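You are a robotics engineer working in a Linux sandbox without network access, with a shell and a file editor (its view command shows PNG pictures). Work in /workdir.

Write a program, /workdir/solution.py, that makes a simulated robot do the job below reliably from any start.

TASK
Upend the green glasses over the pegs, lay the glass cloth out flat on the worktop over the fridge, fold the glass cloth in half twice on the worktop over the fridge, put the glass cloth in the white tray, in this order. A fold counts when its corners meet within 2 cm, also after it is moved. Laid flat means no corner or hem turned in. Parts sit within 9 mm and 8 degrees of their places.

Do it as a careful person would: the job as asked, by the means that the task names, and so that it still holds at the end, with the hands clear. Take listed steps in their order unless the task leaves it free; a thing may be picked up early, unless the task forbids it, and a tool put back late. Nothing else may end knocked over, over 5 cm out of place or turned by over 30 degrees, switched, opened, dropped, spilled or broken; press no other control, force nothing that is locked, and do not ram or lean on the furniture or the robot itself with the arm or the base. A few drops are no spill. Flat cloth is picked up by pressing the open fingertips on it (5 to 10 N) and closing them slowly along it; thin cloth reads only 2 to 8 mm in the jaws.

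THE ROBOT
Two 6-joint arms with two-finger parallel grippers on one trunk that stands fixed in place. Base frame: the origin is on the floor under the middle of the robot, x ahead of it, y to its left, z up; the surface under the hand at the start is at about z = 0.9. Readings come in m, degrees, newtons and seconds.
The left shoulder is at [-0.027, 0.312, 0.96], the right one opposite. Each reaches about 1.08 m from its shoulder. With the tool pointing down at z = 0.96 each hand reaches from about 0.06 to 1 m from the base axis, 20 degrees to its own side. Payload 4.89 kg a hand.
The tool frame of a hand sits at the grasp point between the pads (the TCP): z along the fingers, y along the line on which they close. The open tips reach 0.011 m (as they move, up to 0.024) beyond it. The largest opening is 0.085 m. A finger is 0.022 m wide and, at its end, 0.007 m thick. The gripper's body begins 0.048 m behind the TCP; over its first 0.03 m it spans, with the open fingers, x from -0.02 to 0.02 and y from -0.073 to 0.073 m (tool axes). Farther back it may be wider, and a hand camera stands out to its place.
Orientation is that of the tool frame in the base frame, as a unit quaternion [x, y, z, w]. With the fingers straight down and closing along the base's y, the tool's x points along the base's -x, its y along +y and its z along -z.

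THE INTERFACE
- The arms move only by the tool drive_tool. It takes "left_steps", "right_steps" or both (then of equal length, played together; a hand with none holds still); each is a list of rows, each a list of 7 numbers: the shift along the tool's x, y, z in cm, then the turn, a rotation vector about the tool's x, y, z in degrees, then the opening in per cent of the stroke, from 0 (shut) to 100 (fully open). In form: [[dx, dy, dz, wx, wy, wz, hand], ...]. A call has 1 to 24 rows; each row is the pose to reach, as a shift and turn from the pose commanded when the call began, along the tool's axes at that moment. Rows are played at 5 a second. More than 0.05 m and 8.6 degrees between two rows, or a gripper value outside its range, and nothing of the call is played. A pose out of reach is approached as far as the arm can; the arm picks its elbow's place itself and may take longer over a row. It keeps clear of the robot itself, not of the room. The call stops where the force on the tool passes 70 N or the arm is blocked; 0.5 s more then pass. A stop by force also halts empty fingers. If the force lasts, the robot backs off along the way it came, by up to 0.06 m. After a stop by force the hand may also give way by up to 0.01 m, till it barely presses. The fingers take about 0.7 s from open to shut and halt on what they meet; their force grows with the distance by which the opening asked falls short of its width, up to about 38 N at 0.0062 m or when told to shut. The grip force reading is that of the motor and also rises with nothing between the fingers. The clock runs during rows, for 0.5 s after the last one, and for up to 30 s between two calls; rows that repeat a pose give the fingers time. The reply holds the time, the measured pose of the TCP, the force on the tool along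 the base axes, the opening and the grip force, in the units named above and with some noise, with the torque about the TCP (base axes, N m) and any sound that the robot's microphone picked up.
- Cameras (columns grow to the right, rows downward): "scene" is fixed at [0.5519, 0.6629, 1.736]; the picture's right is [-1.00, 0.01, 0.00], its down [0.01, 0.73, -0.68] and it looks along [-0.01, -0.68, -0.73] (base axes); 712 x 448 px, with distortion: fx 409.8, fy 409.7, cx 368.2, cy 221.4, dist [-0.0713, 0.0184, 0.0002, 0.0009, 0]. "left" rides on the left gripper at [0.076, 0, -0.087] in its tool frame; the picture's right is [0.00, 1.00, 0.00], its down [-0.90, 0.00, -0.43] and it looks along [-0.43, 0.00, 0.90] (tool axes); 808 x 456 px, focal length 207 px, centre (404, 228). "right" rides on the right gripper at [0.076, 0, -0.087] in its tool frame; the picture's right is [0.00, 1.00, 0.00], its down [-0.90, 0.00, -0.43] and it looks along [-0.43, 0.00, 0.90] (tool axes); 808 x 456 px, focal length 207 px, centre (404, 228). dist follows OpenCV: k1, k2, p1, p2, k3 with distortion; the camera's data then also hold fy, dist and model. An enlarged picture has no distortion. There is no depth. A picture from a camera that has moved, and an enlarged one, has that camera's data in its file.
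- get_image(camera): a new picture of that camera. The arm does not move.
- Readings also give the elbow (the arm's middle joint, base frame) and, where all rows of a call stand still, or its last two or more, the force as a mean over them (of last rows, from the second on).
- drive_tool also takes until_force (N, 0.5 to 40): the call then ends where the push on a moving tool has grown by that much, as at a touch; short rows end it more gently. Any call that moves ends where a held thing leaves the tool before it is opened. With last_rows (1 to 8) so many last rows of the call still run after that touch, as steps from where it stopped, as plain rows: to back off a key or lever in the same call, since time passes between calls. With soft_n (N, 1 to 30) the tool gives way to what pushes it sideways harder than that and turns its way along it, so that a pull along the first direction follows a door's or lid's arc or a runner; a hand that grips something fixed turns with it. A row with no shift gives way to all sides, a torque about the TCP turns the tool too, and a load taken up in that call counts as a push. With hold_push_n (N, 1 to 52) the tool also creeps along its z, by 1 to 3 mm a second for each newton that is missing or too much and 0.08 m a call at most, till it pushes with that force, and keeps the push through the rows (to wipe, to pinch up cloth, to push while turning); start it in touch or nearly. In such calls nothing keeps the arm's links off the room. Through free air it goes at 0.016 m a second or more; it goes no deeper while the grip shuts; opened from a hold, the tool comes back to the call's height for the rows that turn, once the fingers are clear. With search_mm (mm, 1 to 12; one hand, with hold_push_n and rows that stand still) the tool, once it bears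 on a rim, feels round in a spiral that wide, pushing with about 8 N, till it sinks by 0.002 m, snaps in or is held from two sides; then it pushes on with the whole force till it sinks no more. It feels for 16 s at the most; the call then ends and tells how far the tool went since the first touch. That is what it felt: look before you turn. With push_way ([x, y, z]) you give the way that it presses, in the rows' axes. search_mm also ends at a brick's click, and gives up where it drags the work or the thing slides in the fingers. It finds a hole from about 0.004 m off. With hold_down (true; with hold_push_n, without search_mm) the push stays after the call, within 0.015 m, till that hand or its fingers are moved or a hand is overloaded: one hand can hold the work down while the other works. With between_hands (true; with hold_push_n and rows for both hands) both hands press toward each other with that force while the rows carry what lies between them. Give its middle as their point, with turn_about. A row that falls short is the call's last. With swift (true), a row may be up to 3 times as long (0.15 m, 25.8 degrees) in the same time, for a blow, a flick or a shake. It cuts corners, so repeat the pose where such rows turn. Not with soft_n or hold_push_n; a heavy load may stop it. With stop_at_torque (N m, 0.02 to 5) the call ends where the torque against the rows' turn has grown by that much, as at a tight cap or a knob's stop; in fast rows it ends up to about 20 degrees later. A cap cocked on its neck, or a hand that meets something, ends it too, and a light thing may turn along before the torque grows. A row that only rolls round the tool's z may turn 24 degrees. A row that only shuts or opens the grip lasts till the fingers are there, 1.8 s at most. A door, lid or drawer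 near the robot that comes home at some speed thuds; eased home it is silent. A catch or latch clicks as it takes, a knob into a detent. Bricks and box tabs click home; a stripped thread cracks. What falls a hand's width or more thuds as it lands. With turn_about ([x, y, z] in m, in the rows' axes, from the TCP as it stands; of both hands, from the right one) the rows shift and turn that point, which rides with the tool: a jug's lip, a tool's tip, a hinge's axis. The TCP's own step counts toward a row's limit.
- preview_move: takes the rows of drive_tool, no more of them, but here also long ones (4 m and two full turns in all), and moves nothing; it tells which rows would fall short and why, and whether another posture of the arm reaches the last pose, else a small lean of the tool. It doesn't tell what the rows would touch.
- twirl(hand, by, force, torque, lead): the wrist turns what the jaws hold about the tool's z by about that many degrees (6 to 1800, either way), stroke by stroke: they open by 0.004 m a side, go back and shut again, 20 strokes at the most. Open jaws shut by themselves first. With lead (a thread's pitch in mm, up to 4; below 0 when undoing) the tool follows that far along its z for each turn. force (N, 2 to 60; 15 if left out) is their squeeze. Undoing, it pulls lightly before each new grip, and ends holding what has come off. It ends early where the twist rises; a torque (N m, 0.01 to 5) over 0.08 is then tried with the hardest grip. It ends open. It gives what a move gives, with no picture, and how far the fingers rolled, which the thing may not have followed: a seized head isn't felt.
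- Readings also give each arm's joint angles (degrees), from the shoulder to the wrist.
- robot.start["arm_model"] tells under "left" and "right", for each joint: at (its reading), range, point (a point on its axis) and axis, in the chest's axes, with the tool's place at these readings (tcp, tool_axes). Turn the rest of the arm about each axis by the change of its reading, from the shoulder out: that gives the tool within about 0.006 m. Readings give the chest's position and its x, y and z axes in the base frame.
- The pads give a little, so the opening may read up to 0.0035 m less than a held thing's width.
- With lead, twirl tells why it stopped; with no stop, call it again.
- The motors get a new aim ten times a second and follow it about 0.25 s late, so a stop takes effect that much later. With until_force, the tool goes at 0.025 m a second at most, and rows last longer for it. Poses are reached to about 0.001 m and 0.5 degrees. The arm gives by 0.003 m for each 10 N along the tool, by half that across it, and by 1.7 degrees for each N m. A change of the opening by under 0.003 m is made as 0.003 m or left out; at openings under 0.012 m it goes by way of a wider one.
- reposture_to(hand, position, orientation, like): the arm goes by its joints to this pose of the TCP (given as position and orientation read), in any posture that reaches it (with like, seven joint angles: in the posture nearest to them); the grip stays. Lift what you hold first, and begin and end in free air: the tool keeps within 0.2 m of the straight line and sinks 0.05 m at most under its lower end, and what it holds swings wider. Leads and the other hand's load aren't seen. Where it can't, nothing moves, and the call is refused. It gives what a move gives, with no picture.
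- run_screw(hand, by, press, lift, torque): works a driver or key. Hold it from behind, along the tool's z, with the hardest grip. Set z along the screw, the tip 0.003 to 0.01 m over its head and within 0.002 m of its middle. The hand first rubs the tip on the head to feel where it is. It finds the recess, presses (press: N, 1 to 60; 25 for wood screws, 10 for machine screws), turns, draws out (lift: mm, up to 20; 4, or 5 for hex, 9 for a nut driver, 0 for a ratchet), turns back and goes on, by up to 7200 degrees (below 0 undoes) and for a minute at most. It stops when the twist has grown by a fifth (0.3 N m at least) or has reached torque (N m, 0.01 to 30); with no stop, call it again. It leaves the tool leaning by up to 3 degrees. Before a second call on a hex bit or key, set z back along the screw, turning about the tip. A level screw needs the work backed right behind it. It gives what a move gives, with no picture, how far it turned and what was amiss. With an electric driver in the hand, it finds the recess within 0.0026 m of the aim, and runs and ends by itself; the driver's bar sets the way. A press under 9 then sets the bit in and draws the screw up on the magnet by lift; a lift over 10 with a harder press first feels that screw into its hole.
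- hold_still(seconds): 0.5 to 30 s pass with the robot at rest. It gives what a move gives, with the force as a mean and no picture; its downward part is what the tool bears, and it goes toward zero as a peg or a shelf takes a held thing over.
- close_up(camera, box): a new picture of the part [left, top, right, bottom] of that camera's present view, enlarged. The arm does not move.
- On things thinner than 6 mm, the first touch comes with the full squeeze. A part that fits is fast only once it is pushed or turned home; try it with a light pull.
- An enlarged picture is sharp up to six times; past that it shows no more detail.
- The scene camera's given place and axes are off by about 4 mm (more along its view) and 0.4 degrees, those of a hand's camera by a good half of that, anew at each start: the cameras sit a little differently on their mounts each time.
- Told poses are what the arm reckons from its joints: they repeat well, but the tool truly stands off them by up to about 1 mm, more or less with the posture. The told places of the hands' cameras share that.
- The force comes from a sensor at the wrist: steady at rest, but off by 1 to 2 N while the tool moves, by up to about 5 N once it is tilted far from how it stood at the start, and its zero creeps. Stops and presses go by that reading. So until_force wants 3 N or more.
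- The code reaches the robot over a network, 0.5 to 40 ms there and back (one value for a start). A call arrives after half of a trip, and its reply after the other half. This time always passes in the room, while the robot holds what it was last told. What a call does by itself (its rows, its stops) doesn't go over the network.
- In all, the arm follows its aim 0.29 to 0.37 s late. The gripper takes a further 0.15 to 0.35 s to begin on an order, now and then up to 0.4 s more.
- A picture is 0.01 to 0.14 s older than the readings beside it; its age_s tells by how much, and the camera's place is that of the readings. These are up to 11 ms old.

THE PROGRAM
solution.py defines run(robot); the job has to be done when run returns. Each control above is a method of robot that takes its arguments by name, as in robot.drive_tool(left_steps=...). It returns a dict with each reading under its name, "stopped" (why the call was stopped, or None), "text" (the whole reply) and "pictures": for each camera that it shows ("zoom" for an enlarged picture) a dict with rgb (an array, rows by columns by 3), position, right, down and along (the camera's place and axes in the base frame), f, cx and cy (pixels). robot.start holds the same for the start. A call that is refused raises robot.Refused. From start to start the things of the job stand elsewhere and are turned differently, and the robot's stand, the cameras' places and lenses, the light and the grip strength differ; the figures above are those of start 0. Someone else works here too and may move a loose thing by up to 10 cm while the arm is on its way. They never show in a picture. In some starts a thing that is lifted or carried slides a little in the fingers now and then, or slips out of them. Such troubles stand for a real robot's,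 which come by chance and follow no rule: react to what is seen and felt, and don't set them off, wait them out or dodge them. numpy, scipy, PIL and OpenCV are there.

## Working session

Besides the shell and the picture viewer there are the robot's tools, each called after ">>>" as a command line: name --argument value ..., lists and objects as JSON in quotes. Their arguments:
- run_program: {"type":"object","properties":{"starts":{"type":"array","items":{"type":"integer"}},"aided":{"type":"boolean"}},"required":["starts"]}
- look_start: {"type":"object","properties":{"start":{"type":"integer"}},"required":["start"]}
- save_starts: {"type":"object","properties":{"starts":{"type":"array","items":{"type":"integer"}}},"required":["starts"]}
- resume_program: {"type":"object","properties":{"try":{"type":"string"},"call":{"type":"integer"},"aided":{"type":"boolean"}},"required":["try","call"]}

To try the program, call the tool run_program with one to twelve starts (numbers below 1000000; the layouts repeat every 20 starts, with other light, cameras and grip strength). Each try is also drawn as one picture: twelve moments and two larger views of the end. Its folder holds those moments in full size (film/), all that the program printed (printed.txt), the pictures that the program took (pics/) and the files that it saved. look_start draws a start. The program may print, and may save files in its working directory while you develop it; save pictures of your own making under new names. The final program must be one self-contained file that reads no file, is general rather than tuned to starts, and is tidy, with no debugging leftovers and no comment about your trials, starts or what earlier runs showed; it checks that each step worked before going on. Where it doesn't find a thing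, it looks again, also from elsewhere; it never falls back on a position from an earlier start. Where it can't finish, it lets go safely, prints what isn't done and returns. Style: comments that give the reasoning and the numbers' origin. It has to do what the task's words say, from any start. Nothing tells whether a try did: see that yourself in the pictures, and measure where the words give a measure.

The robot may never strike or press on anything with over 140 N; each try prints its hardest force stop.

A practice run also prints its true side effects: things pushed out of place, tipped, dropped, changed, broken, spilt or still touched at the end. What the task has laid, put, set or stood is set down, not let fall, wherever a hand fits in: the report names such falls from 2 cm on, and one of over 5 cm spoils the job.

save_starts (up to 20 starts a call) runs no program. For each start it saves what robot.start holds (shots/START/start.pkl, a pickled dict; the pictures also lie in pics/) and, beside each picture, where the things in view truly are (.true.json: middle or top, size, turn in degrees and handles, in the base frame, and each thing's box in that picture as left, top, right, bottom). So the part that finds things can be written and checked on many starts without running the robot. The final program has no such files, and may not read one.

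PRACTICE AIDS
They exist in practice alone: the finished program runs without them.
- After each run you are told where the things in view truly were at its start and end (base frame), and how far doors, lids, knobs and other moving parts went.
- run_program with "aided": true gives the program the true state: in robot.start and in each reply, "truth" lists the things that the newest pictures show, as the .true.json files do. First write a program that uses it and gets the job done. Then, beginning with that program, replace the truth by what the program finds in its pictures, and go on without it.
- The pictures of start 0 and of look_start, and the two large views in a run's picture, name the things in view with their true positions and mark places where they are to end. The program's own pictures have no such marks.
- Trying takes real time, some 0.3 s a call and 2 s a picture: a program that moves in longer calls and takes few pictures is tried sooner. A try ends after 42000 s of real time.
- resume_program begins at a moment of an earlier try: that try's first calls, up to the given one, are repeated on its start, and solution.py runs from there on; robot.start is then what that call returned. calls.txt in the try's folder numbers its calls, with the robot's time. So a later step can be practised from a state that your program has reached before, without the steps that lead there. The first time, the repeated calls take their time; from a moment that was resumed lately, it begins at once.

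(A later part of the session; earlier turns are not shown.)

```bash
cd /workdir; cat src/a_core.py src/b_room.py
```

```text
"""Upend the glasses over the pegs; lay the cloth flat, fold it twice and put it in the tray.

Everything is found in the hand cameras' pictures. Lengths are in metres, angles in degrees, places in the base frame.
"""
import contextlib
import functools
import itertools
import math

import cv2
import numpy as np
from scipy import ndimage, optimize
from scipy.spatial.transform import Rotation

SIDES = ("left", "right")
X, Y, Z = np.eye(3)
STROKE = 0.085
RING = np.array([(math.cos(a), math.sin(a)) for a in np.radians(np.arange(0, 360, 10))])


class Trouble(Exception):
    """A step that did not work."""


def unit(v):
    v = np.asarray(v, float)
    return v / (np.linalg.norm(v) + 1e-12)


def norm(v):
    return float(np.linalg.norm(v))


def at(xy, z):
    return np.array([xy[0], xy[1], z], float)


def heading(degrees):
    return np.array([math.cos(math.radians(degrees)), math.sin(math.radians(degrees)), 0.0])


def bearing(v):
    return math.degrees(math.atan2(v[1], v[0]))


def wrapped(degrees):
    return (degrees + 180) % 360 - 180


def spin(axis, degrees):
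    return Rotation.from_rotvec(unit(axis) * math.radians(degrees)).as_matrix()


def down(yaw=0.0, lean=0.0):
    """Tool axes with the fingers down, their tips leaning by `lean` toward the heading `yaw`.

    The jaws close level and across that heading; the camera is on the side away from it.
    """
    return spin(Z, yaw) @ spin(Y, -lean) @ np.diag([-1.0, 1.0, -1.0])


def turned(R, v):
    return np.einsum("...ij,...j->...i", R, v)


class Pose:
    """A place p and axes R (columns x, y, z), or a stack of them."""

    def __init__(self, p, R):
        self.p, self.R = np.array(p, float), np.array(R, float)

    def __matmul__(self, other):
        return Pose(self.p + turned(self.R, other.p), self.R @ other.R)

    def __getitem__(self, index):
        return Pose(self.p[index], self.R[index])

    def inverse(self):
        return Pose(-self.R.T @ self.p, self.R.T)

    def shifted(self, by):
        return Pose(self.p + by, self.R)

    def back(self, by):
        return Pose(self.p - by * self.R[..., 2], self.R)

    def turn_to(self, other):
        return Rotation.from_matrix(np.swapaxes(self.R, -1, -2) @ other.R).as_rotvec()

    def toward(self, other, share):
        turn = Rotation.from_rotvec(self.turn_to(other) * share).as_matrix()
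        return Pose(self.p + share * (other.p - self.p), self.R @ turn)


def stack(poses):
    return Pose([pose.p for pose in poses], [pose.R for pose in poses])


def tip(opening):
    """How far the fingertips reach beyond the TCP: they swing on 57 mm links, 11 mm open, 24 mm shut."""
    return math.sqrt(0.057 ** 2 - (opening / 2 - 0.0055) ** 2) - 0.0324


def fingertips_at(place, R, opening=0.0):
    """The pose of the TCP that puts the middle between the fingertips there."""
    return Pose(place - tip(opening) * R[:, 2], R)


def hand_balls(opening):
    """Balls (x, y, z, radius; tool axes) that cover a hand, after its outline in the other hand's camera."""
    end, half = tip(opening), opening / 2
    balls = [(0, 0, z, 0.042) for z in (-0.125, -0.16, -0.2, -0.24, -0.27)]          # body and wrist
    balls += [(0.083, 0, -0.1, 0.022), (0.055, 0, -0.113, 0.012)]                     # camera on its stalk
    for s in (-1, 1):
        balls += [(x, s * (half + 0.0065), end - z, 0.0075) for x in (-0.0045, 0.0045)
                  for z in (0.006, 0.016, 0.026, 0.036)]                              # finger
        balls += [(x, s * (half + 0.003), end - 0.046, 0.01) for x in (-0.01, 0.01)]  # inner link
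        knuckle, root = np.array([0, s * (half + 0.02), end - 0.05]), np.array([0, s * 0.06, end - 0.093])
        balls += [(*(knuckle + t * (root - knuckle)), 0.014) for t in (0, 0.33, 0.67, 1)]
        balls += [(0, s * 0.015, -0.068, 0.024), (0, s * 0.02, -0.09, 0.025)]         # palm
        balls += [(-0.043, s * 0.006, -0.097, 0.019)]                                 # box at the back
    return np.array(balls)


class Arm:
    """Kinematics of one arm, from the model that the robot tells; all of it works on stacks."""

    def __init__(self, model, chest):
        self.used = [i for i, axis in enumerate(model["axis"]) if norm(axis) > 0.5]
        self.zero = np.radians(model["at"])[self.used]
        self.limits = np.radians(model["range"])[self.used]
        self.axes = np.array([unit(chest.R @ model["axis"][i]) for i in self.used])
        self.points = np.array([chest.p + chest.R @ model["point"][i] for i in self.used])
        tool_axes = Rotation.from_matrix(np.array(model["tool_axes"]).T).as_matrix()
        self.tool = chest @ Pose(model["tcp"], tool_axes)

    def forward(self, q):
        """The tool's pose, and each joint's point and axis, at the joint angles q (n by 6)."""
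        link = Pose(np.zeros((len(q), 3)), np.tile(np.eye(3), (len(q), 1, 1)))
        points, axes = [], []
        for point, axis, angle in zip(self.points, self.axes, (q - self.zero).T):
            points.append(link.p + link.R @ point)
            axes.append(link.R @ axis)
            R = link.R @ Rotation.from_rotvec(angle[:, None] * axis).as_matrix()
            link = Pose(points[-1] - R @ point, R)
        return link @ self.tool, np.stack(points, 1), np.stack(axes, 1)

    def solve(self, pose, q):
        """Joint angles for the poses, by Newton's method from the nearby angles q, and which are sound.

        Sound means reached, 8 degrees inside the joints' ranges, and 15 degrees off the straight
        elbow and the straight wrist, where the arm would have to whip round.
        """
        for _ in range(12):
            tool, points, axes = self.forward(q)
            error = np.c_[pose.p - tool.p, turned(tool.R, tool.turn_to(pose))]
            reached = np.abs(error).max(1) < 5e-4
            if reached.all():
                break
            Jt = np.concatenate([np.cross(axes, tool.p[:, None] - points), axes], 2)
            step = turned(Jt, np.linalg.solve(np.swapaxes(Jt, 1, 2) @ Jt + 1e-5 * np.eye(6), error[..., None])[..., 0])
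            q = q + step * np.minimum(1.0, 0.4 / (np.abs(step).max(1, keepdims=True) + 1e-9))
        inside = np.minimum(q - self.limits[:, 0], self.limits[:, 1] - q).min(1) > math.radians(8)
        bent = (q[:, 2] > math.radians(15)) & (np.abs(np.sin(q[:, 4])) > math.sin(math.radians(15)))
        return q, reached & inside & bent

    def balls(self, q, opening):
        """Middles (n by m by 3) and radii of balls that cover the hand, the wrist and the forearm."""
        tool, points, _ = self.forward(q)
        hand = hand_balls(opening)
        elbow, wrist, side_wrist = points[:, 2], points[:, 3], points[:, 4]
        arm = [elbow + t * (wrist - elbow) for t in (0, 0.33, 0.67, 1)] + [(wrist + side_wrist) / 2, side_wrist]
        middles = tool.p[:, None] + np.einsum("nij,mj->nmi", tool.R, hand[:, :3])
        return np.concatenate([middles, np.stack(arm, 1)], 1), np.r_[hand[:, 3], 0.075, 0.05, 0.05, 0.06, 0.055, 0.06]

    def trace(self, legs, q, opening, steps=6):
        """Follow straight legs from the angles q: whether each way is sound, its end angles and its balls."""
        count = len(legs[-1].p)
        q = np.tile(q, (count, 1)) if q.ndim == 1 else q
        here, sound, swept = self.forward(q)[0], np.ones(count, bool), []
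        for goal in legs:
            for share in np.arange(1, steps + 1) / steps:
                q, good = self.solve(here.toward(goal, share), q)
                sound &= good
                swept.append(self.balls(q, opening))
            here = goal
        return sound, q, (np.concatenate([m for m, _ in swept], 1), np.concatenate([r for _, r in swept]))


class Picture:
    """A picture with its camera: from the room to pixels and back."""

    def __init__(self, data):
        self.rgb = np.ascontiguousarray(data["rgb"])
        self.p = np.array(data["position"], float)
        self.R = np.array([unit(data[k]) for k in ("right", "down", "along")]).T
        self.K = np.array([[data["f"], 0, data["cx"]], [0, data.get("fy", data["f"]), data["cy"]], [0, 0, 1.0]])
        self.dist = np.array(data.get("dist", np.zeros(5)), float)
        self.hidden = np.zeros(self.rgb.shape[:2], bool)

    def tones(self):
        """Brightness, yellowness and redness as logarithms, so that shadows leave the last two alone."""
        red, green, blue = np.log(cv2.GaussianBlur(self.rgb.astype(np.float32), (0, 0), 0.8) + 4).transpose(2, 0, 1)
        return green, green - blue, red - green

    def hide(self, middles, radii):
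        """Mark what lies behind these balls."""
        mask = self.hidden.astype(np.uint8)
        for middle, radius in zip(middles, radii):
            ray = middle - self.p
            side = unit(np.cross(ray, self.R[:, 0]))
            rim = middle + radius * (RING[:, :1] * side + RING[:, 1:] * unit(np.cross(ray, side)))
            if ((rim - self.p) @ self.R[:, 2]).min() > 0.005:
                cv2.fillConvexPoly(mask, np.round(self.pixels(rim)).astype(np.int32), 1)
        self.hidden = mask > 0

    def pixels(self, points):
        c = (np.asarray(points, float) - self.p) @ self.R
        depth = np.maximum(c[..., 2], 1e-3)
        x, y = c[..., 0] / depth, c[..., 1] / depth
        if self.dist.any():
            k1, k2, p1, p2, k3 = self.dist[:5]
            r2 = np.minimum(x * x + y * y, 2.0)
            k = 1 + r2 * (k1 + r2 * (k2 + r2 * k3))
            x, y = x * k + 2 * p1 * x * y + p2 * (r2 + 2 * x * x), y * k + p1 * (r2 + 2 * y * y) + 2 * p2 * x * y
        return np.stack([x * self.K[0, 0] + self.K[0, 2], y * self.K[1, 1] + self.K[1, 2]], -1)

    def sample(self, image, xy, z):
        """A picture-sized image at a raster of places on the level z; NaN where they are not seen."""
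        pixels = self.pixels(np.concatenate([xy, np.full(xy.shape[:2] + (1,), z)], -1)).astype(np.float32)
        image = np.where(self.hidden, np.nan, image).astype(np.float32)
        return cv2.remap(image, pixels[..., 0], pixels[..., 1], cv2.INTER_LINEAR, borderValue=np.nan)

    def rays(self, pixels):
        flat = cv2.undistortPoints(np.asarray(pixels, float).reshape(-1, 1, 2), self.K, self.dist).reshape(-1, 2)
        return np.c_[flat, np.ones(len(flat))] @ self.R.T

    def on_level(self, pixels, z):
        rays = self.rays(pixels)
        return self.p + rays * ((z - self.p[2]) / rays[:, 2:])


class Body:
    """The robot's controls in terms of poses in the base frame."""

    def __init__(self, robot):
        self.robot = robot
        self.last = robot.start
        chest = Pose(robot.start["chest position"], np.array(robot.start["chest axes"]).T)
        self.arms = {s: Arm(robot.start["arm_model"][s], chest) for s in SIDES}
        self.aim = {s: self.pose(s) for s in SIDES}
        self.opening = {s: min(STROKE, self.width(s)) for s in SIDES}

    def pose(self, side):
        return Pose(self.last[side + "_position"], Rotation.from_quat(self.last[side + "_orientation"]).as_matrix())

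    def fingertips(self, side):
        return self.pose(side).back(-tip(min(STROKE, self.width(side)))).p

    def joints(self, side):
        return np.radians(self.last[side + "_joint angles"])[self.arms[side].used]

    def width(self, side):
        return self.last[side + "_width"]

    def force(self, side):
        return np.array(self.last[side + "_contact_force"])

    def note(self, reply):
        self.last = {**self.last, **reply}
        return reply

    def rows(self, side, track):
        origin = self.aim[side]
        return [[*map(float, 100 * origin.R.T @ (pose.p - origin.p)), *map(float, np.degrees(origin.turn_to(pose))),
                 float(np.clip(100 * opening / STROKE, 0, 100))] for pose, opening in track]

    def play(self, tracks, **options):
        """Play rows of (pose, opening) for one or both hands; tells why it stopped, or None."""
        count = max(len(t) for t in tracks.values())
        for first in range(0, count, 24):
            rows, ends = {}, {}
            for side, track in tracks.items():
                part = [track[min(i, len(track) - 1)] for i in range(first, min(first + 24, count))]
                rows[side + "_steps"], ends[side] = self.rows(side, part), part[-1]
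            try:
                stopped = self.note(self.robot.drive_tool(**rows, **options))["stopped"]
            except self.robot.Refused as refusal:
                return "refused: %s" % refusal
            for side, (pose, opening) in ends.items():
                now = self.pose(side)
                # A loaded arm gives by a few millimetres; more than this means that it fell short.
                short = norm(now.p - pose.p) > 0.012 or norm(now.turn_to(pose)) > math.radians(4)
                if short and not options:
                    stopped = stopped or "the %s hand fell short" % side
                self.opening[side] = opening
                self.aim[side] = now if stopped or options else pose
            if stopped:
                return stopped
        return None

    def tracks(self, ways, step=0.04, turn=7.5, settle=1):
        """Rows along straight legs through the given poses, the hands keeping pace leg by leg."""
        tracks = {s: [] for s in ways}
        here = {s: self.aim[s] for s in ways}
        for leg in range(max(len(w) for w in ways.values())):
            goal = {s: w[min(leg, len(w) - 1)] for s, w in ways.items()}
            n = max(max(norm(goal[s].p - here[s].p) / step, math.degrees(norm(here[s].turn_to(goal[s]))) / turn)
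                    for s in ways)
            n = max(1, math.ceil(n))
            for s in ways:
                tracks[s] += [(here[s].toward(goal[s], (i + 1) / n), self.opening[s]) for i in range(n)]
            here = goal
        return {s: t + t[-1:] * settle for s, t in tracks.items()}

    def go(self, step=0.04, turn=7.5, **ways):
        """A move that has to run to its end. It goes on when something drops from a hand: the caller checks its hold."""
        tracks = self.tracks({s: w if isinstance(w, list) else [w] for s, w in ways.items()}, step, turn)
        for _ in range(3):
            stopped = self.play(tracks)
            if not stopped:
                return
            if "left the tool" not in stopped:
                break
            off = [[norm(pose.p - self.aim[s].p) + 0.3 * norm(pose.turn_to(self.aim[s])) for pose, _ in track]
                   for s, track in tracks.items()]
            tracks = {s: track[np.sum(off, 0).argmin():] for s, track in tracks.items()}
        raise Trouble(stopped)

    def in_reach(self, ways, opening):
        """The robot's own verdict on these ways; it also knows how near it lets its arms come to each other."""
        rows = {side + "_steps": self.rows(side, [(pose, opening) for pose in way]) for side, way in ways.items()}
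        try:
            return "every row is in reach" in self.robot.preview_move(**rows)["text"]
        except self.robot.Refused:
            return False

    def room(self, ways, opening, posts):
        """The least gap between the arms, and from them to the walls and posts, on these ways; -1 if out of reach."""
        count, swept = max(map(len, ways.values())), []
        for side in SIDES:
            way = ways.get(side, [self.aim[side]])
            legs = [stack([way[min(i, len(way) - 1)]]) for i in range(count)]
            sound, _, (middles, radii) = self.arms[side].trace(legs, self.joints(side), opening, steps=4)
            if not sound[0]:
                return -1.0
            swept.append((middles.reshape(4 * count, -1, 3), radii.reshape(4 * count, -1)))
        (left, left_radii), (right, right_radii) = swept
        between = np.linalg.norm(left[:, :, None] - right[:, None], axis=-1) - left_radii[..., None] - right_radii[:, None]
        return min([between.min()] + [wall_gap(balls).min() for balls in swept]
                   + [post_gap(balls, np.array(post), post[2]).min() for balls in swept for post in posts])

    def jaws(self, rows=3, **openings):
        return self.play({s: [(self.aim[s], w)] * rows for s, w in openings.items()})

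    def look(self, side, box=None):
        """A picture from a hand's camera, enlarged if a box is given, with the hands masked out."""
        if box is None:
            data = self.note(self.robot.get_image(camera=side))["pictures"][side]
        else:
            data = self.note(self.robot.close_up(camera=side, box=[int(v) for v in box]))["pictures"]["zoom"]
        picture = Picture(data)
        for hand_side in SIDES:
            hand, balls = self.pose(hand_side), hand_balls(min(STROKE, self.width(hand_side)))
            picture.hide(hand.p + balls[:, :3] @ hand.R.T, balls[:, 3] + 0.006)
        return picture

    def look_at(self, side, xy):
        """A picture enlarged four times round a place on the worktop."""
        whole = self.look(side)
        half = np.array(whole.rgb.shape[1::-1]) / 8
        middle = np.clip(whole.pixels(at(xy, TABLE)), half, 7 * half)
        return self.look(side, [*(middle - half), *(middle + half)])
# The fixed kitchen, measured in the hand cameras' pictures.
TABLE = 0.9
FRONT_EDGE, BACK_WALL, SIDE_WALL = 0.298, 1.08, -0.60

# The things' sizes, measured the same way.
GLASS_RADIUS, RIM_RADIUS, GLASS_HEIGHT = 0.024, 0.0232, 0.14
BOARD_TOP, PEG_TOP, TRAY_TOP = TABLE + 0.016, TABLE + 0.095, TABLE + 0.03
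BOARD, TRAY = (0.36, 0.08, BOARD_TOP, TABLE), (0.265, 0.2, TRAY_TOP, TABLE + 0.007)
PEG_STEPS = 0.07 * np.arange(-2, 3)

# 17 mm below a glass's end the pads lie on it in full and the links above them still clear it.
GRIP_DEPTH = 0.017
# At this height a held glass clears the glasses on the pegs by 2 cm.
CARRY = BOARD_TOP + 2 * GLASS_HEIGHT - GRIP_DEPTH + 0.02
HUB = np.array([0.55, -0.15, CARRY])
TAKE_OPENING, LEAVE_OPENING = 0.074, 0.06


def wall_gap(balls):
    """For each way, the least gap between its balls and the two walls."""
    middles, radii = balls
    return (np.minimum(middles[..., 1] - SIDE_WALL, BACK_WALL - middles[..., 0]) - radii).min(-1)


def post_gap(balls, xy, top, radius=GLASS_RADIUS):
    """For each way, the least gap between its balls and an upright cylinder on the worktop."""
    middles, radii = balls
    aside = np.maximum(np.linalg.norm(middles[..., :2] - xy[:2], axis=-1) - radius, 0)
    return (np.hypot(aside, np.maximum(middles[..., 2] - top, 0)) - radii).min(-1)


LEANS = 0, 15, 25, 35, 43, 50


class Approaches:
    """All the ways in which the right hand can come down on the top end of an upright glass."""

    def __init__(self, arm, hub_joints, xy, top, opening, leans):
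        self.angles = np.array([(yaw, lean) for lean in leans for yaw in range(-150, 151, 10)], float)
        hubs = stack([Pose(HUB, down(0, lean)) for _, lean in self.angles])
        over = stack([Pose(at(xy, CARRY), down(*angles)) for angles in self.angles])
        on = over.shifted((top - GRIP_DEPTH - CARRY) * Z)
        sound, q, swept = arm.trace([hubs, over, on], hub_joints, opening, steps=3)
        self.balls = arm.balls(q, opening)
        self.room = np.where(sound, wall_gap(swept), -1.0)
        self.gaps = {}

    def best(self, posts):
        """(merit, gap, yaw, lean) of the best way among the posts (x, y, top)."""
        for post in posts:
            if post not in self.gaps:
                self.gaps[post] = post_gap(self.balls, np.array(post), post[2])
        gap = np.min([self.room] + [self.gaps[post] for post in posts], axis=0)
        # A gap of 3 cm is ample; among ample ways the least twisted one wins.
        merit = -np.exp(-np.clip(gap, -0.1, 0.03) / 0.008) - np.abs(self.angles) @ [2e-4, 4e-4]
        i = int(np.argmax(merit))
        return merit[i], gap[i], *self.angles[i]


def plan_order(takes, puts, standing, pegs, others):
    """Which glass to take next and which peg to put it on, so that all later steps keep room too.

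    takes and puts hold the Approaches for the posts in standing and pegs; others are there throughout.
    """
    @functools.cache
    def search(glasses, free):
        if not glasses or not free:
            return 0.0, None
        filled = [pegs[j] for j in range(len(pegs)) if j not in free] + others
        options = []
        for i in glasses:
            posts = [standing[k] for k in glasses - {i}] + filled
            take = takes[i].best(posts)[0]
            options += [(take + puts[j].best(posts)[0] + search(glasses - {i}, free - {j})[0], (i, j)) for j in free]
        return max(options)

    return search(frozenset(range(len(standing))), frozenset(range(len(pegs))))[1]
```

```bash
cd /workdir; cat src/e_cloth.py | sed -n 1,360p
```

```text
# The cloth, measured flat; and where it is worked on: on the worktop over the fridge (x 0.32 to 0.82,
# y -0.24 to 0.36), as far from the peg board's side as the reach of both hands allows.
CLOTH_LENGTH, CLOTH_WIDTH = 0.44, 0.32
HANGING = np.array([0.5, 0.06, 0.36])
WORKTOP = Map((FRONT_EDGE, 0.83), (-0.58, 0.39))
LOOKOUTS = {"left": Pose([0.57, 0.21, 1.26], down()), "right": Pose([0.56, -0.23, 1.25], down())}
OVER_TRAY = Pose([0.47, -0.45, 1.15], down())
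ASIDE = Pose([0.45, -0.3, 1.2], down(45))
SURVEY_BOXES = {"left": [104, 0, 604, 282], "right": [204, 0, 704, 282]}

# Two ways to take a corner, as (the hand's turn against the diagonal, depth along it, opening).
# Closed along the diagonal, the jaws raise a pleat from which the cloth hangs smooth, and which they can
# draw out again on the bare worktop. Closed across it, they fold the corner into a little fin and take
# all its layers; the tip stays at the fingers' edge, where it can be placed on other cloth.
PLEAT, BUNCH, PINCH_PUSH = (90, 0.042, 0.052), (0, 0.026, 0.066), 7
VARIANT = {}  # dev
# Empty jaws read up to 0.4 mm, held cloth 1.5 mm or more. A fresh pinch under 1.4 mm has only the hem's rim.
HOLDS_CLOTH, GOOD_PINCH = 0.0008, 0.0014
# By the number of layers: how far a hem is made to jut over the worktop's edge for a finger to get under
# it (one layer droops soonest; several never end quite flush), and how far behind it a red line runs.
OVERHANG, RED_LINE = {1: 0.016, 2: 0.019, 4: 0.023}, {1: 0.04, 2: 0.06, 4: None}
# Shut jaws read 0.7 mm and 0.85 mm for each layer; less than this means that some are missing.
THINNEST = {1: 0.001, 2: 0.002, 4: 0.003}
DOUBLED = 0.00215
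# The jaws take it 4 mm off that edge and 22 mm inside its corners, pointing 35 degrees forward: more,
# and the elbows fold up.
GRIP_X, GRIP_INSIDE, SCOOP_TILT = FRONT_EDGE - 0.004, 0.022, 35
# Pressed with 9 N, the cloth follows the fingers to within 3 mm.
SHOVE_PUSH, SHOVE_LAG = 9, {1: 0.0, 2: 0.003, 4: 0.003}
# The hands' way round a fold sets where its crease forms. With this much added to its height the upper
# corners land on the lower ones; the hands stop short of there by the slack that runs out when they let go.
BEND, RUN_ON = {1: 0.005, 2: 0.017}, {1: 0.011, 2: 0.025}
SIGNS = {"left": 1, "right": -1}


class Hem:
    """Two hands that hold the ends of an edge and move as one.

    `line` is the heading from the right hand to the left one, `twists` are the hands' yaws against it.
    """

    def __init__(self, grips, twists, leans=None):
        across = grips["left"] - grips["right"]
        self.middle, self.half = (grips["left"] + grips["right"]) / 2, norm(across) / 2
        self.line = 90 + wrapped(bearing(across) - 90)
        self.twists, self.leans = twists, leans or dict.fromkeys(SIDES, 0.0)

    def poses(self, middle, height, line=90.0, tilt=0.0, half=None):
        """Both hands, with their fingertips this high over the worktop; `tilt` leans them forward for reach."""
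        return {side: fingertips_at(at(middle, TABLE + height) + sign * (half or self.half) * heading(line),
                                    spin(Y, -tilt) @ down(line + self.twists[side], self.leans[side]))
                for side, sign in zip(SIDES, (1, -1))}


def grip_for(corner, wider=0.0):
    turn, depth, opening = PLEAT if corner.match else BUNCH
    return turn, depth + wider / 2, opening + wider


def by_side(stations):
    return {side: [station[side] for station in stations] for side in stations[0]}


def lower_finger_at(place, R, opening):
    """The pose that puts the tip of a tilted hand's lower pad there."""
    return fingertips_at(place + opening / 2 * R[:, 1] * np.sign(R[2, 1]), R, opening)


class ClothWork:
    """Spreads the cloth, folds it twice and lays it in the tray."""

    def __init__(self, body, tray, posts):
        self.body, self.tray, self.posts = body, tray, posts
        self.last_held, self.tried = [], []
        self.layers, self.short_end, self.facing = 1, -1, False
        # What was done to it last; the ironings in all; the ironings and trailings since it was last draped.
        self.just, self.ironings, self.ironed, self.trails = None, 0, 0, 0
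        self.pulled, self.slant, self.reversals, self.kinked = 0, 0.0, 0, False

    # Looking

    def withdraw(self):
        """Both hands to their lookouts, each turning the way round that leaves the most room."""
        body, options = self.body, []
        for turns in itertools.product((0, 180), repeat=2):
            ways = {}
            for side, turn in zip(SIDES, turns):
                raised = body.aim[side].shifted(max(0.0, TABLE + 0.14 - body.aim[side].p[2]) * Z)
                halfway = raised.toward(LOOKOUTS[side], 0.5)
                ways[side] = [raised, Pose(halfway.p, spin(Z, turn) @ halfway.R), LOOKOUTS[side]]
            options.append((min(body.room(ways, 0.03, self.posts), 0.01) - sum(turns) * 1e-5, len(options), ways))
        body.opening.update(left=0.0, right=0.0)
        body.go(**max(options)[2])

    def survey(self):
        """Look at the worktop with both hands' cameras, if need be from other places; None if no cloth is seen on it."""
        body = self.body
        self.withdraw()
        if any(map(self.holds, SIDES)):
            raise Trouble("the cloth has caught on a finger")
        for shift in ((0, 0, 0), (0.1, -0.1, 0), (-0.08, -0.16, -0.03)):
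            if any(shift):
                body.go(**{side: LOOKOUTS[side].shifted(shift) for side in SIDES})
            pictures = [body.look(side, SURVEY_BOXES[side]) for side in SIDES]
            self.tray = find_tray(pictures[1:], self.tray)
            if self.tray is None:
                continue
            outline = pale_outline(pictures, WORKTOP, self.tray.covers(WORKTOP.xy, 0.035))
            if outline is not None:
                dev_sheet(body, Sheet(outline, pictures))  # dev
                return Sheet(outline, pictures)
        return None

    def curls_up(self, sheet):
        """Whether a near corner stands up by more than three times the 4 mm that the cameras' errors make."""
        return sheet.curl([sheet.pictures[0], self.body.look("right", [364, 0, 808, 250])]) > 0.012

    def sharpened(self, corner, pictures, reach):
        """The corner with its tip as near pictures show it, or None if it is not within reach of its old place."""
        area = Map.around(corner.p + 0.02 * corner.inward, reach + 0.05)
        outline = pale_outline(pictures, area, self.tray.covers(area.xy, 0.012))
        if outline is None:
            return None
        seen = outline[np.argmin(outline @ corner.inward + (np.linalg.norm(outline - corner.p, axis=1) > reach))]
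        print("   tip", mm(corner.p), mm(seen))  # dev
        return corner.moved(seen) if norm(seen - corner.p) < reach - 0.003 else None

    # Gripping

    @staticmethod
    def approach(corner, yaw, wider=0.0):
        """Two places to look at a corner from, far enough apart to tell glare from cloth, and the way down on it."""
        _, depth, opening = grip_for(corner, wider)
        return [fingertips_at(at(corner.p + inside * corner.inward, TABLE + height), down(yaw), opening)
                for inside, height in ((depth - 0.05, 0.14), (depth + 0.006, 0.085), (depth, 0.025), (depth, 0.006))]

    def pinch(self, corners, yaws):
        """Look at the corners from close by, then press the open fingers down and close them slowly.

        A pleat that stays shut while the other hand tries again is apt to keep a kink. So the hands close one
        after the other, and after a miss both begin afresh.
        """
        body, wider = self.body, dict.fromkeys(corners, 0.0)
        self.tried += [corner.p for corner in corners.values()]
        for more in (0.012, 0.006, 0.0):
            openings = {side: grip_for(corner, wider[side])[2] for side, corner in corners.items()}
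            pictures = {side: [] for side in corners}
            body.opening.update(openings)
            for station in (0, 1):
                body.go(**{side: self.approach(corner, yaws[side], wider[side])[station] for side, corner in corners.items()})
                for side in corners:
                    pictures[side].insert(0, body.look(side))
            corners = {side: self.sharpened(corner, pictures[side], 0.04) for side, corner in corners.items()}
            if None in corners.values():
                raise Trouble("a corner of the cloth is not where it was")
            body.go(**{side: self.approach(corner, yaws[side], wider[side])[2:] for side, corner in corners.items()})
            for side in sorted(corners, reverse=True):
                closing = [openings[side]] * 4 + [*np.arange(openings[side] - 0.006, 0.011, -0.006), 0, 0]
                self.work_jaws([side], closing, PINCH_PUSH)
                dev(body, "pinched")  # dev
                if body.width(side) < GOOD_PINCH:
                    # Cloth that slid under the fingers rises more readily between wider ones.
                    wider[side] = more
                    break
            else:
                return
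            for side in [side for side in corners if body.opening[side] == 0]:
                self.work_jaws([side], np.linspace(0.012, openings[side], 6), 3)
            body.go(**{side: body.aim[side].shifted(0.06 * Z) for side in corners})
        raise Trouble("the fingers do not catch the cloth")

    def work_jaws(self, sides, openings, push=None):
        """Move the jaws while the fingertips stay at their height, or keep pressing with `push`."""
        body = self.body
        tracks = {side: [(body.aim[side].back(tip(opening) - tip(body.opening[side])), opening) for opening in openings]
                  for side in sides}
        stopped = body.play(tracks, **({"hold_push_n": push} if push else {}))
        if stopped:
            raise Trouble(stopped)

    def holds(self, side):
        return self.body.opening[side] == 0 and HOLDS_CLOTH < self.body.width(side) < 0.025

    def check_hold(self):
        if not all(map(self.holds, SIDES)):
            raise Trouble("the cloth is not in the fingers")

    def carry(self, stations, step=0.03):
        self.body.go(step=step, **by_side(stations))
        self.check_hold()

    def stretch(self, hem, middle, height, longest, tilt=0.0):
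        """Part the hands till the edge pulls; ease it by the 3 mm that each hand runs on after that."""
        body = self.body
        body.play(body.tracks(by_side([hem.poses(middle, height, tilt=tilt, half=longest / 2)]), 0.0022), until_force=3)
        self.check_hold()
        hem.half = norm(body.fingertips("left") - body.fingertips("right")) / 2 - 0.003
        print("   span", round(2 * hem.half, 3), body.force("left"), body.force("right"))  # dev

    def let_go(self, opening=0.045):
        self.work_jaws(SIDES, [*np.linspace(0.012, opening, 4), opening, opening])
        self.body.go(step=0.025, **{side: self.body.aim[side].shifted(0.07 * Z) for side in SIDES})

    # Laying out flat

    def slide(self, sheet):
        """Press on the heap and draw it toward the worktop's middle: the corners that trail behind come open.

        The fingers press a little behind its middle, so as to take the whole of it along. Beyond about
        0.24 m, half the cloth's diagonal, the corners would be drawn together again.
        """
        body, shift = self.body, np.array([0.49, 0.04]) - sheet.middle
        way, far = unit(shift), min(norm(shift), 0.24)
        start = sheet.middle - 0.036 * way + (0.05, 0)
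        R = down(90 + wrapped(2 * (bearing(way) - 90)) / 2)
        body.opening["right"] = STROKE
        body.go(left=WAITING["left"],
                right=[fingertips_at(at(start, TABLE + up), R, STROKE) for up in (0.17, 0.025)])
        lengths = [0] * 7 + [*np.linspace(0.02, far, 12), far]
        body.play({"right": [(body.aim["right"].shifted(length * at(way, 0)), STROKE) for length in lengths]}, hold_push_n=3)

    def plan_hold(self, pairs):
        """Of the ways to take a pair of corners, hang the cloth from them and drape it, the best one that has room.

        pairs holds (merit, a, b), where a's first edge leads to b.
        """
        options = []
        for (merit, a, b), left_holds_a, flips in itertools.product(pairs, (True, False), itertools.product((0, 180), repeat=2)):
            turn = abs(wrapped(bearing(a.p - b.p) + (-90 if left_holds_a else 90)))
            if turn < 120:
                # With its camera outside the corner a hand sees the tip best.
                options.append((merit - sum(flips) / 900 - turn / 400, a, b, left_holds_a, flips))
        for _, a, b, left_holds_a, flips in sorted(options, key=lambda option: -option[0]):
            corners = dict(zip(SIDES, (a, b) if left_holds_a else (b, a)))
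            yaws = {side: wrapped(corners[side].heading + grip_for(corners[side])[0] + flip) for side, flip in zip(SIDES, flips)}
            hem = Hem({side: corner.p + grip_for(corner)[1] * corner.inward for side, corner in corners.items()}, {})
            if hem.half < 0.07:
                continue
            for side, corner, back in zip(SIDES, corners.values(), (180, 0)):
                hem.twists[side] = yaws[side] - hem.line - wrapped(corner.edge(corner is a) + back - hem.line)
            rise = [hem.poses(hem.middle + share * (HANGING[:2] - hem.middle), up * HANGING[2], hem.line + turn * (90 - hem.line))
                    for share, up, turn in ((0, 0.17, 0), (0.5, 0.45, 0.1), (0.8, 0.72, 0.55), (1, 1, 1))]
            onward = by_side(rise + self.draping(hem, 0.175)[::3])
            ways = {side: self.approach(corners[side], yaws[side])[::3] + onward[side] for side in SIDES}
            opening = max(grip_for(a)[2], grip_for(b)[2])
            if self.body.room(ways, opening, self.posts) > 0.012 and self.body.in_reach(ways, opening):
                print("   option", left_holds_a, flips, round(hem.line), mm(a.p), round(a.match, 2), mm(b.p), round(b.match, 2), round(_, 1))  # dev
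                return corners, yaws, hem, rise
        return None

    def places(self, sheet):
        """Where to take the cloth, each with the odds that it is a corner: open corners, and other spurs of the outline.

        A place where two tries have come to nothing is left out; where the hands held it last, little is to be gained.
        """
        odds = {corner: min(3 * corner.match - 1.7, 1.0) for corner in sheet.corners if corner.free > 0.03}
        odds.update({spur: 0.1 + 10 * spur.free for spur in sheet.spurs() if all(norm(spur.p - corner.p) > 0.025 for corner in odds)})
        return {place: chance * (0.8 if any(norm(place.p - held) < 0.08 for held in self.last_held) else 1)
                for place, chance in odds.items() if sum(norm(place.p - tried) < 0.015 for tried in self.tried) < 2}

    def neighbours(self, sheet):
        """Pairs of places that seem to share an edge, with their merits. A long edge leaves less to hang."""
        odds, pairs = self.places(sheet), []
        for a, b in itertools.permutations(odds, 2):
            long_edge = a.long_first if a.match else not b.long_first
            shared = max(a.leads_to(b.p, True), b.leads_to(a.p, False))
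            if a.match and b.match and a.long_first != b.long_first and norm(b.p - a.p) < 0.025 + a.length(True):
                # Neighbours are mirror images, and the edge between them may lie in any curve. But so are the
                # peaks of a cloth that has been hung by its diagonal; their edges run on to its tips.
                facing = (heading(a.edge(True)) - heading(b.edge(False)))[:2] @ unit(b.p - a.p)
                onward = max(max(a.leads_to(place.p, True), b.leads_to(place.p, False)) * (place not in (a, b)) for place in odds)
                shared = max(shared, min(0.5 + 0.3 * facing, 1.0) * (1 - bool(self.last_held) * onward ** 2))
            chance = odds[a] * odds[b] * shared * (1 if long_edge else 0.8)
            if chance > 0.25:
                pairs.append((5 * chance, a, b))
        return pairs

    def far_ends(self, sheet):
        """Pairs of places far apart. Hung from any two corners, even opposite ones, the cloth bares the other two."""
        odds = self.places(sheet)
        pairs = [(10 * norm(b.p - a.p) + 3 * (odds[a] + odds[b]), a, b) for a, b in itertools.combinations(odds, 2)]
        return [pair for pair in pairs if pair[0] > 4.8]

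    @staticmethod
    def draping(hem, half):
        """The way on which the hanging cloth is laid toward the robot; the span tells which edge is held.

        A hem that lands curled under stays so, for cloth clings to cloth; so it is first drawn along
        while it barely touches, and then laid down at 45 degrees.
        """
        start, y, drop, lean = (0.69, HANGING[1], CLOTH_WIDTH, 20) if half > 0.15 else (0.73, 0.1, CLOTH_LENGTH, 42)
        return [hem.poses((x, y), up, tilt=tilt, half=half) for x, up, tilt in (
            (start, drop, lean), (start - 0.1, drop - 0.08, lean / 2), (0.395, 0.05, 0), (0.35, 0.008, 0))]

    def spread(self, pairs):
        """Hang the cloth from two corners and drape it over the worktop. False if no pair has room."""
        plan = self.plan_hold(pairs)
        if plan is None:
            return False
        corners, yaws, hem, rise = plan
        self.pinch(corners, yaws)
        self.carry(rise)
        self.stretch(hem, HANGING[:2], HANGING[2], 0.5)
        dev(self.body, "hang")  # dev
        self.carry(self.draping(hem, hem.half))
        dev(self.body, "laid")  # dev
        self.last_held = [self.body.fingertips(side)[:2] for side in SIDES]
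        self.let_go()
        return True

    @staticmethod
    def trail(side, yaw):
        """The ways on which one hand lifts the cloth clear and lays it out along the worktop, while the other keeps aside.

        To reach as high as its diagonal is long, the hand has to lean.
        """
        sign, other = SIGNS[side], SIDES[side == "left"]
        R = down(wrapped(180 * round((yaw + 90 * sign) / 180) - 90 * sign))
        stations = (0.47, 0.0, 0.33, 20), (0.47, -0.21, 0.55, 55), (0.47, -0.11, 0.47, 45), (0.5, 0.3, 0.007, 0)
        return {side: [fingertips_at(at((x, sign * y), TABLE + up), spin(X, -sign * lean) @ R) for x, y, up, lean in stations],
                other: [WAITING[other]]}

    def lay_trail(self, side):
        ways = self.trail(side, bearing(-self.body.aim[side].R[:, 0]))
        self.body.go(**{other: way for other, way in ways.items() if other != side})
        self.body.go(**{side: ways[side]})
        self.last_held, self.trails = [self.body.fingertips(side)[:2]], self.trails + 1
        self.work_jaws([side], np.linspace(0.012, 0.045, 5))

    def draw_out(self, sheet):
        """Lift a heap by one place and trail it out. The tail is always a corner, so the next time it is taken by that."""
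        odds, head = self.places(sheet), self.last_held[0] if self.trails else sheet.middle
        places = sorted(odds, key=lambda place: -odds[place] - 3 * norm(place.p - head))
        self.just = None
        for place, side, flip in itertools.product(places, SIDES, (0, 180)):
            yaw = wrapped(place.heading + grip_for(place)[0] + flip)
            ways, lift = self.trail(side, yaw), fingertips_at(at(place.p, TABLE + 0.15), down(yaw))
            ways[side][:0] = self.approach(place, yaw)[::3] + [lift]
            if self.body.room(ways, BUNCH[2], self.posts) > 0.012:
                self.body.go(**{other: way for other, way in ways.items() if other != side})
                self.pinch({side: place}, {side: yaw})
                self.body.go(**{side: lift})
                return self.lay_trail(side)
        self.slide(sheet)

    def put_down(self):
        """After a mishap: lay down whatever the hands still hold, and let go."""
        body = self.body
        body.note(body.robot.hold_still(seconds=0.5))
        holding = [side for side in SIDES if self.holds(side)]
        if any(body.fingertips(side)[2] > TABLE + 0.03 or body.fingertips(side)[1] < -0.33 for side in holding):
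            middle = np.mean([body.fingertips(side) for side in SIDES], 0)
            shifts = max(0.0, TABLE + 0.3 - middle[2]) * Z, np.array([0.5, 0.03, TABLE + 0.33]) - middle
            body.play(body.tracks({side: [body.aim[side].shifted(shift) for shift in shifts] for side in SIDES}))
            body.jaws(**{side: 0.03 for side in SIDES if side != holding[0]})
            self.lay_trail(holding[0])
        body.jaws(**{side: max(body.opening[side], 0.03) for side in SIDES})
```

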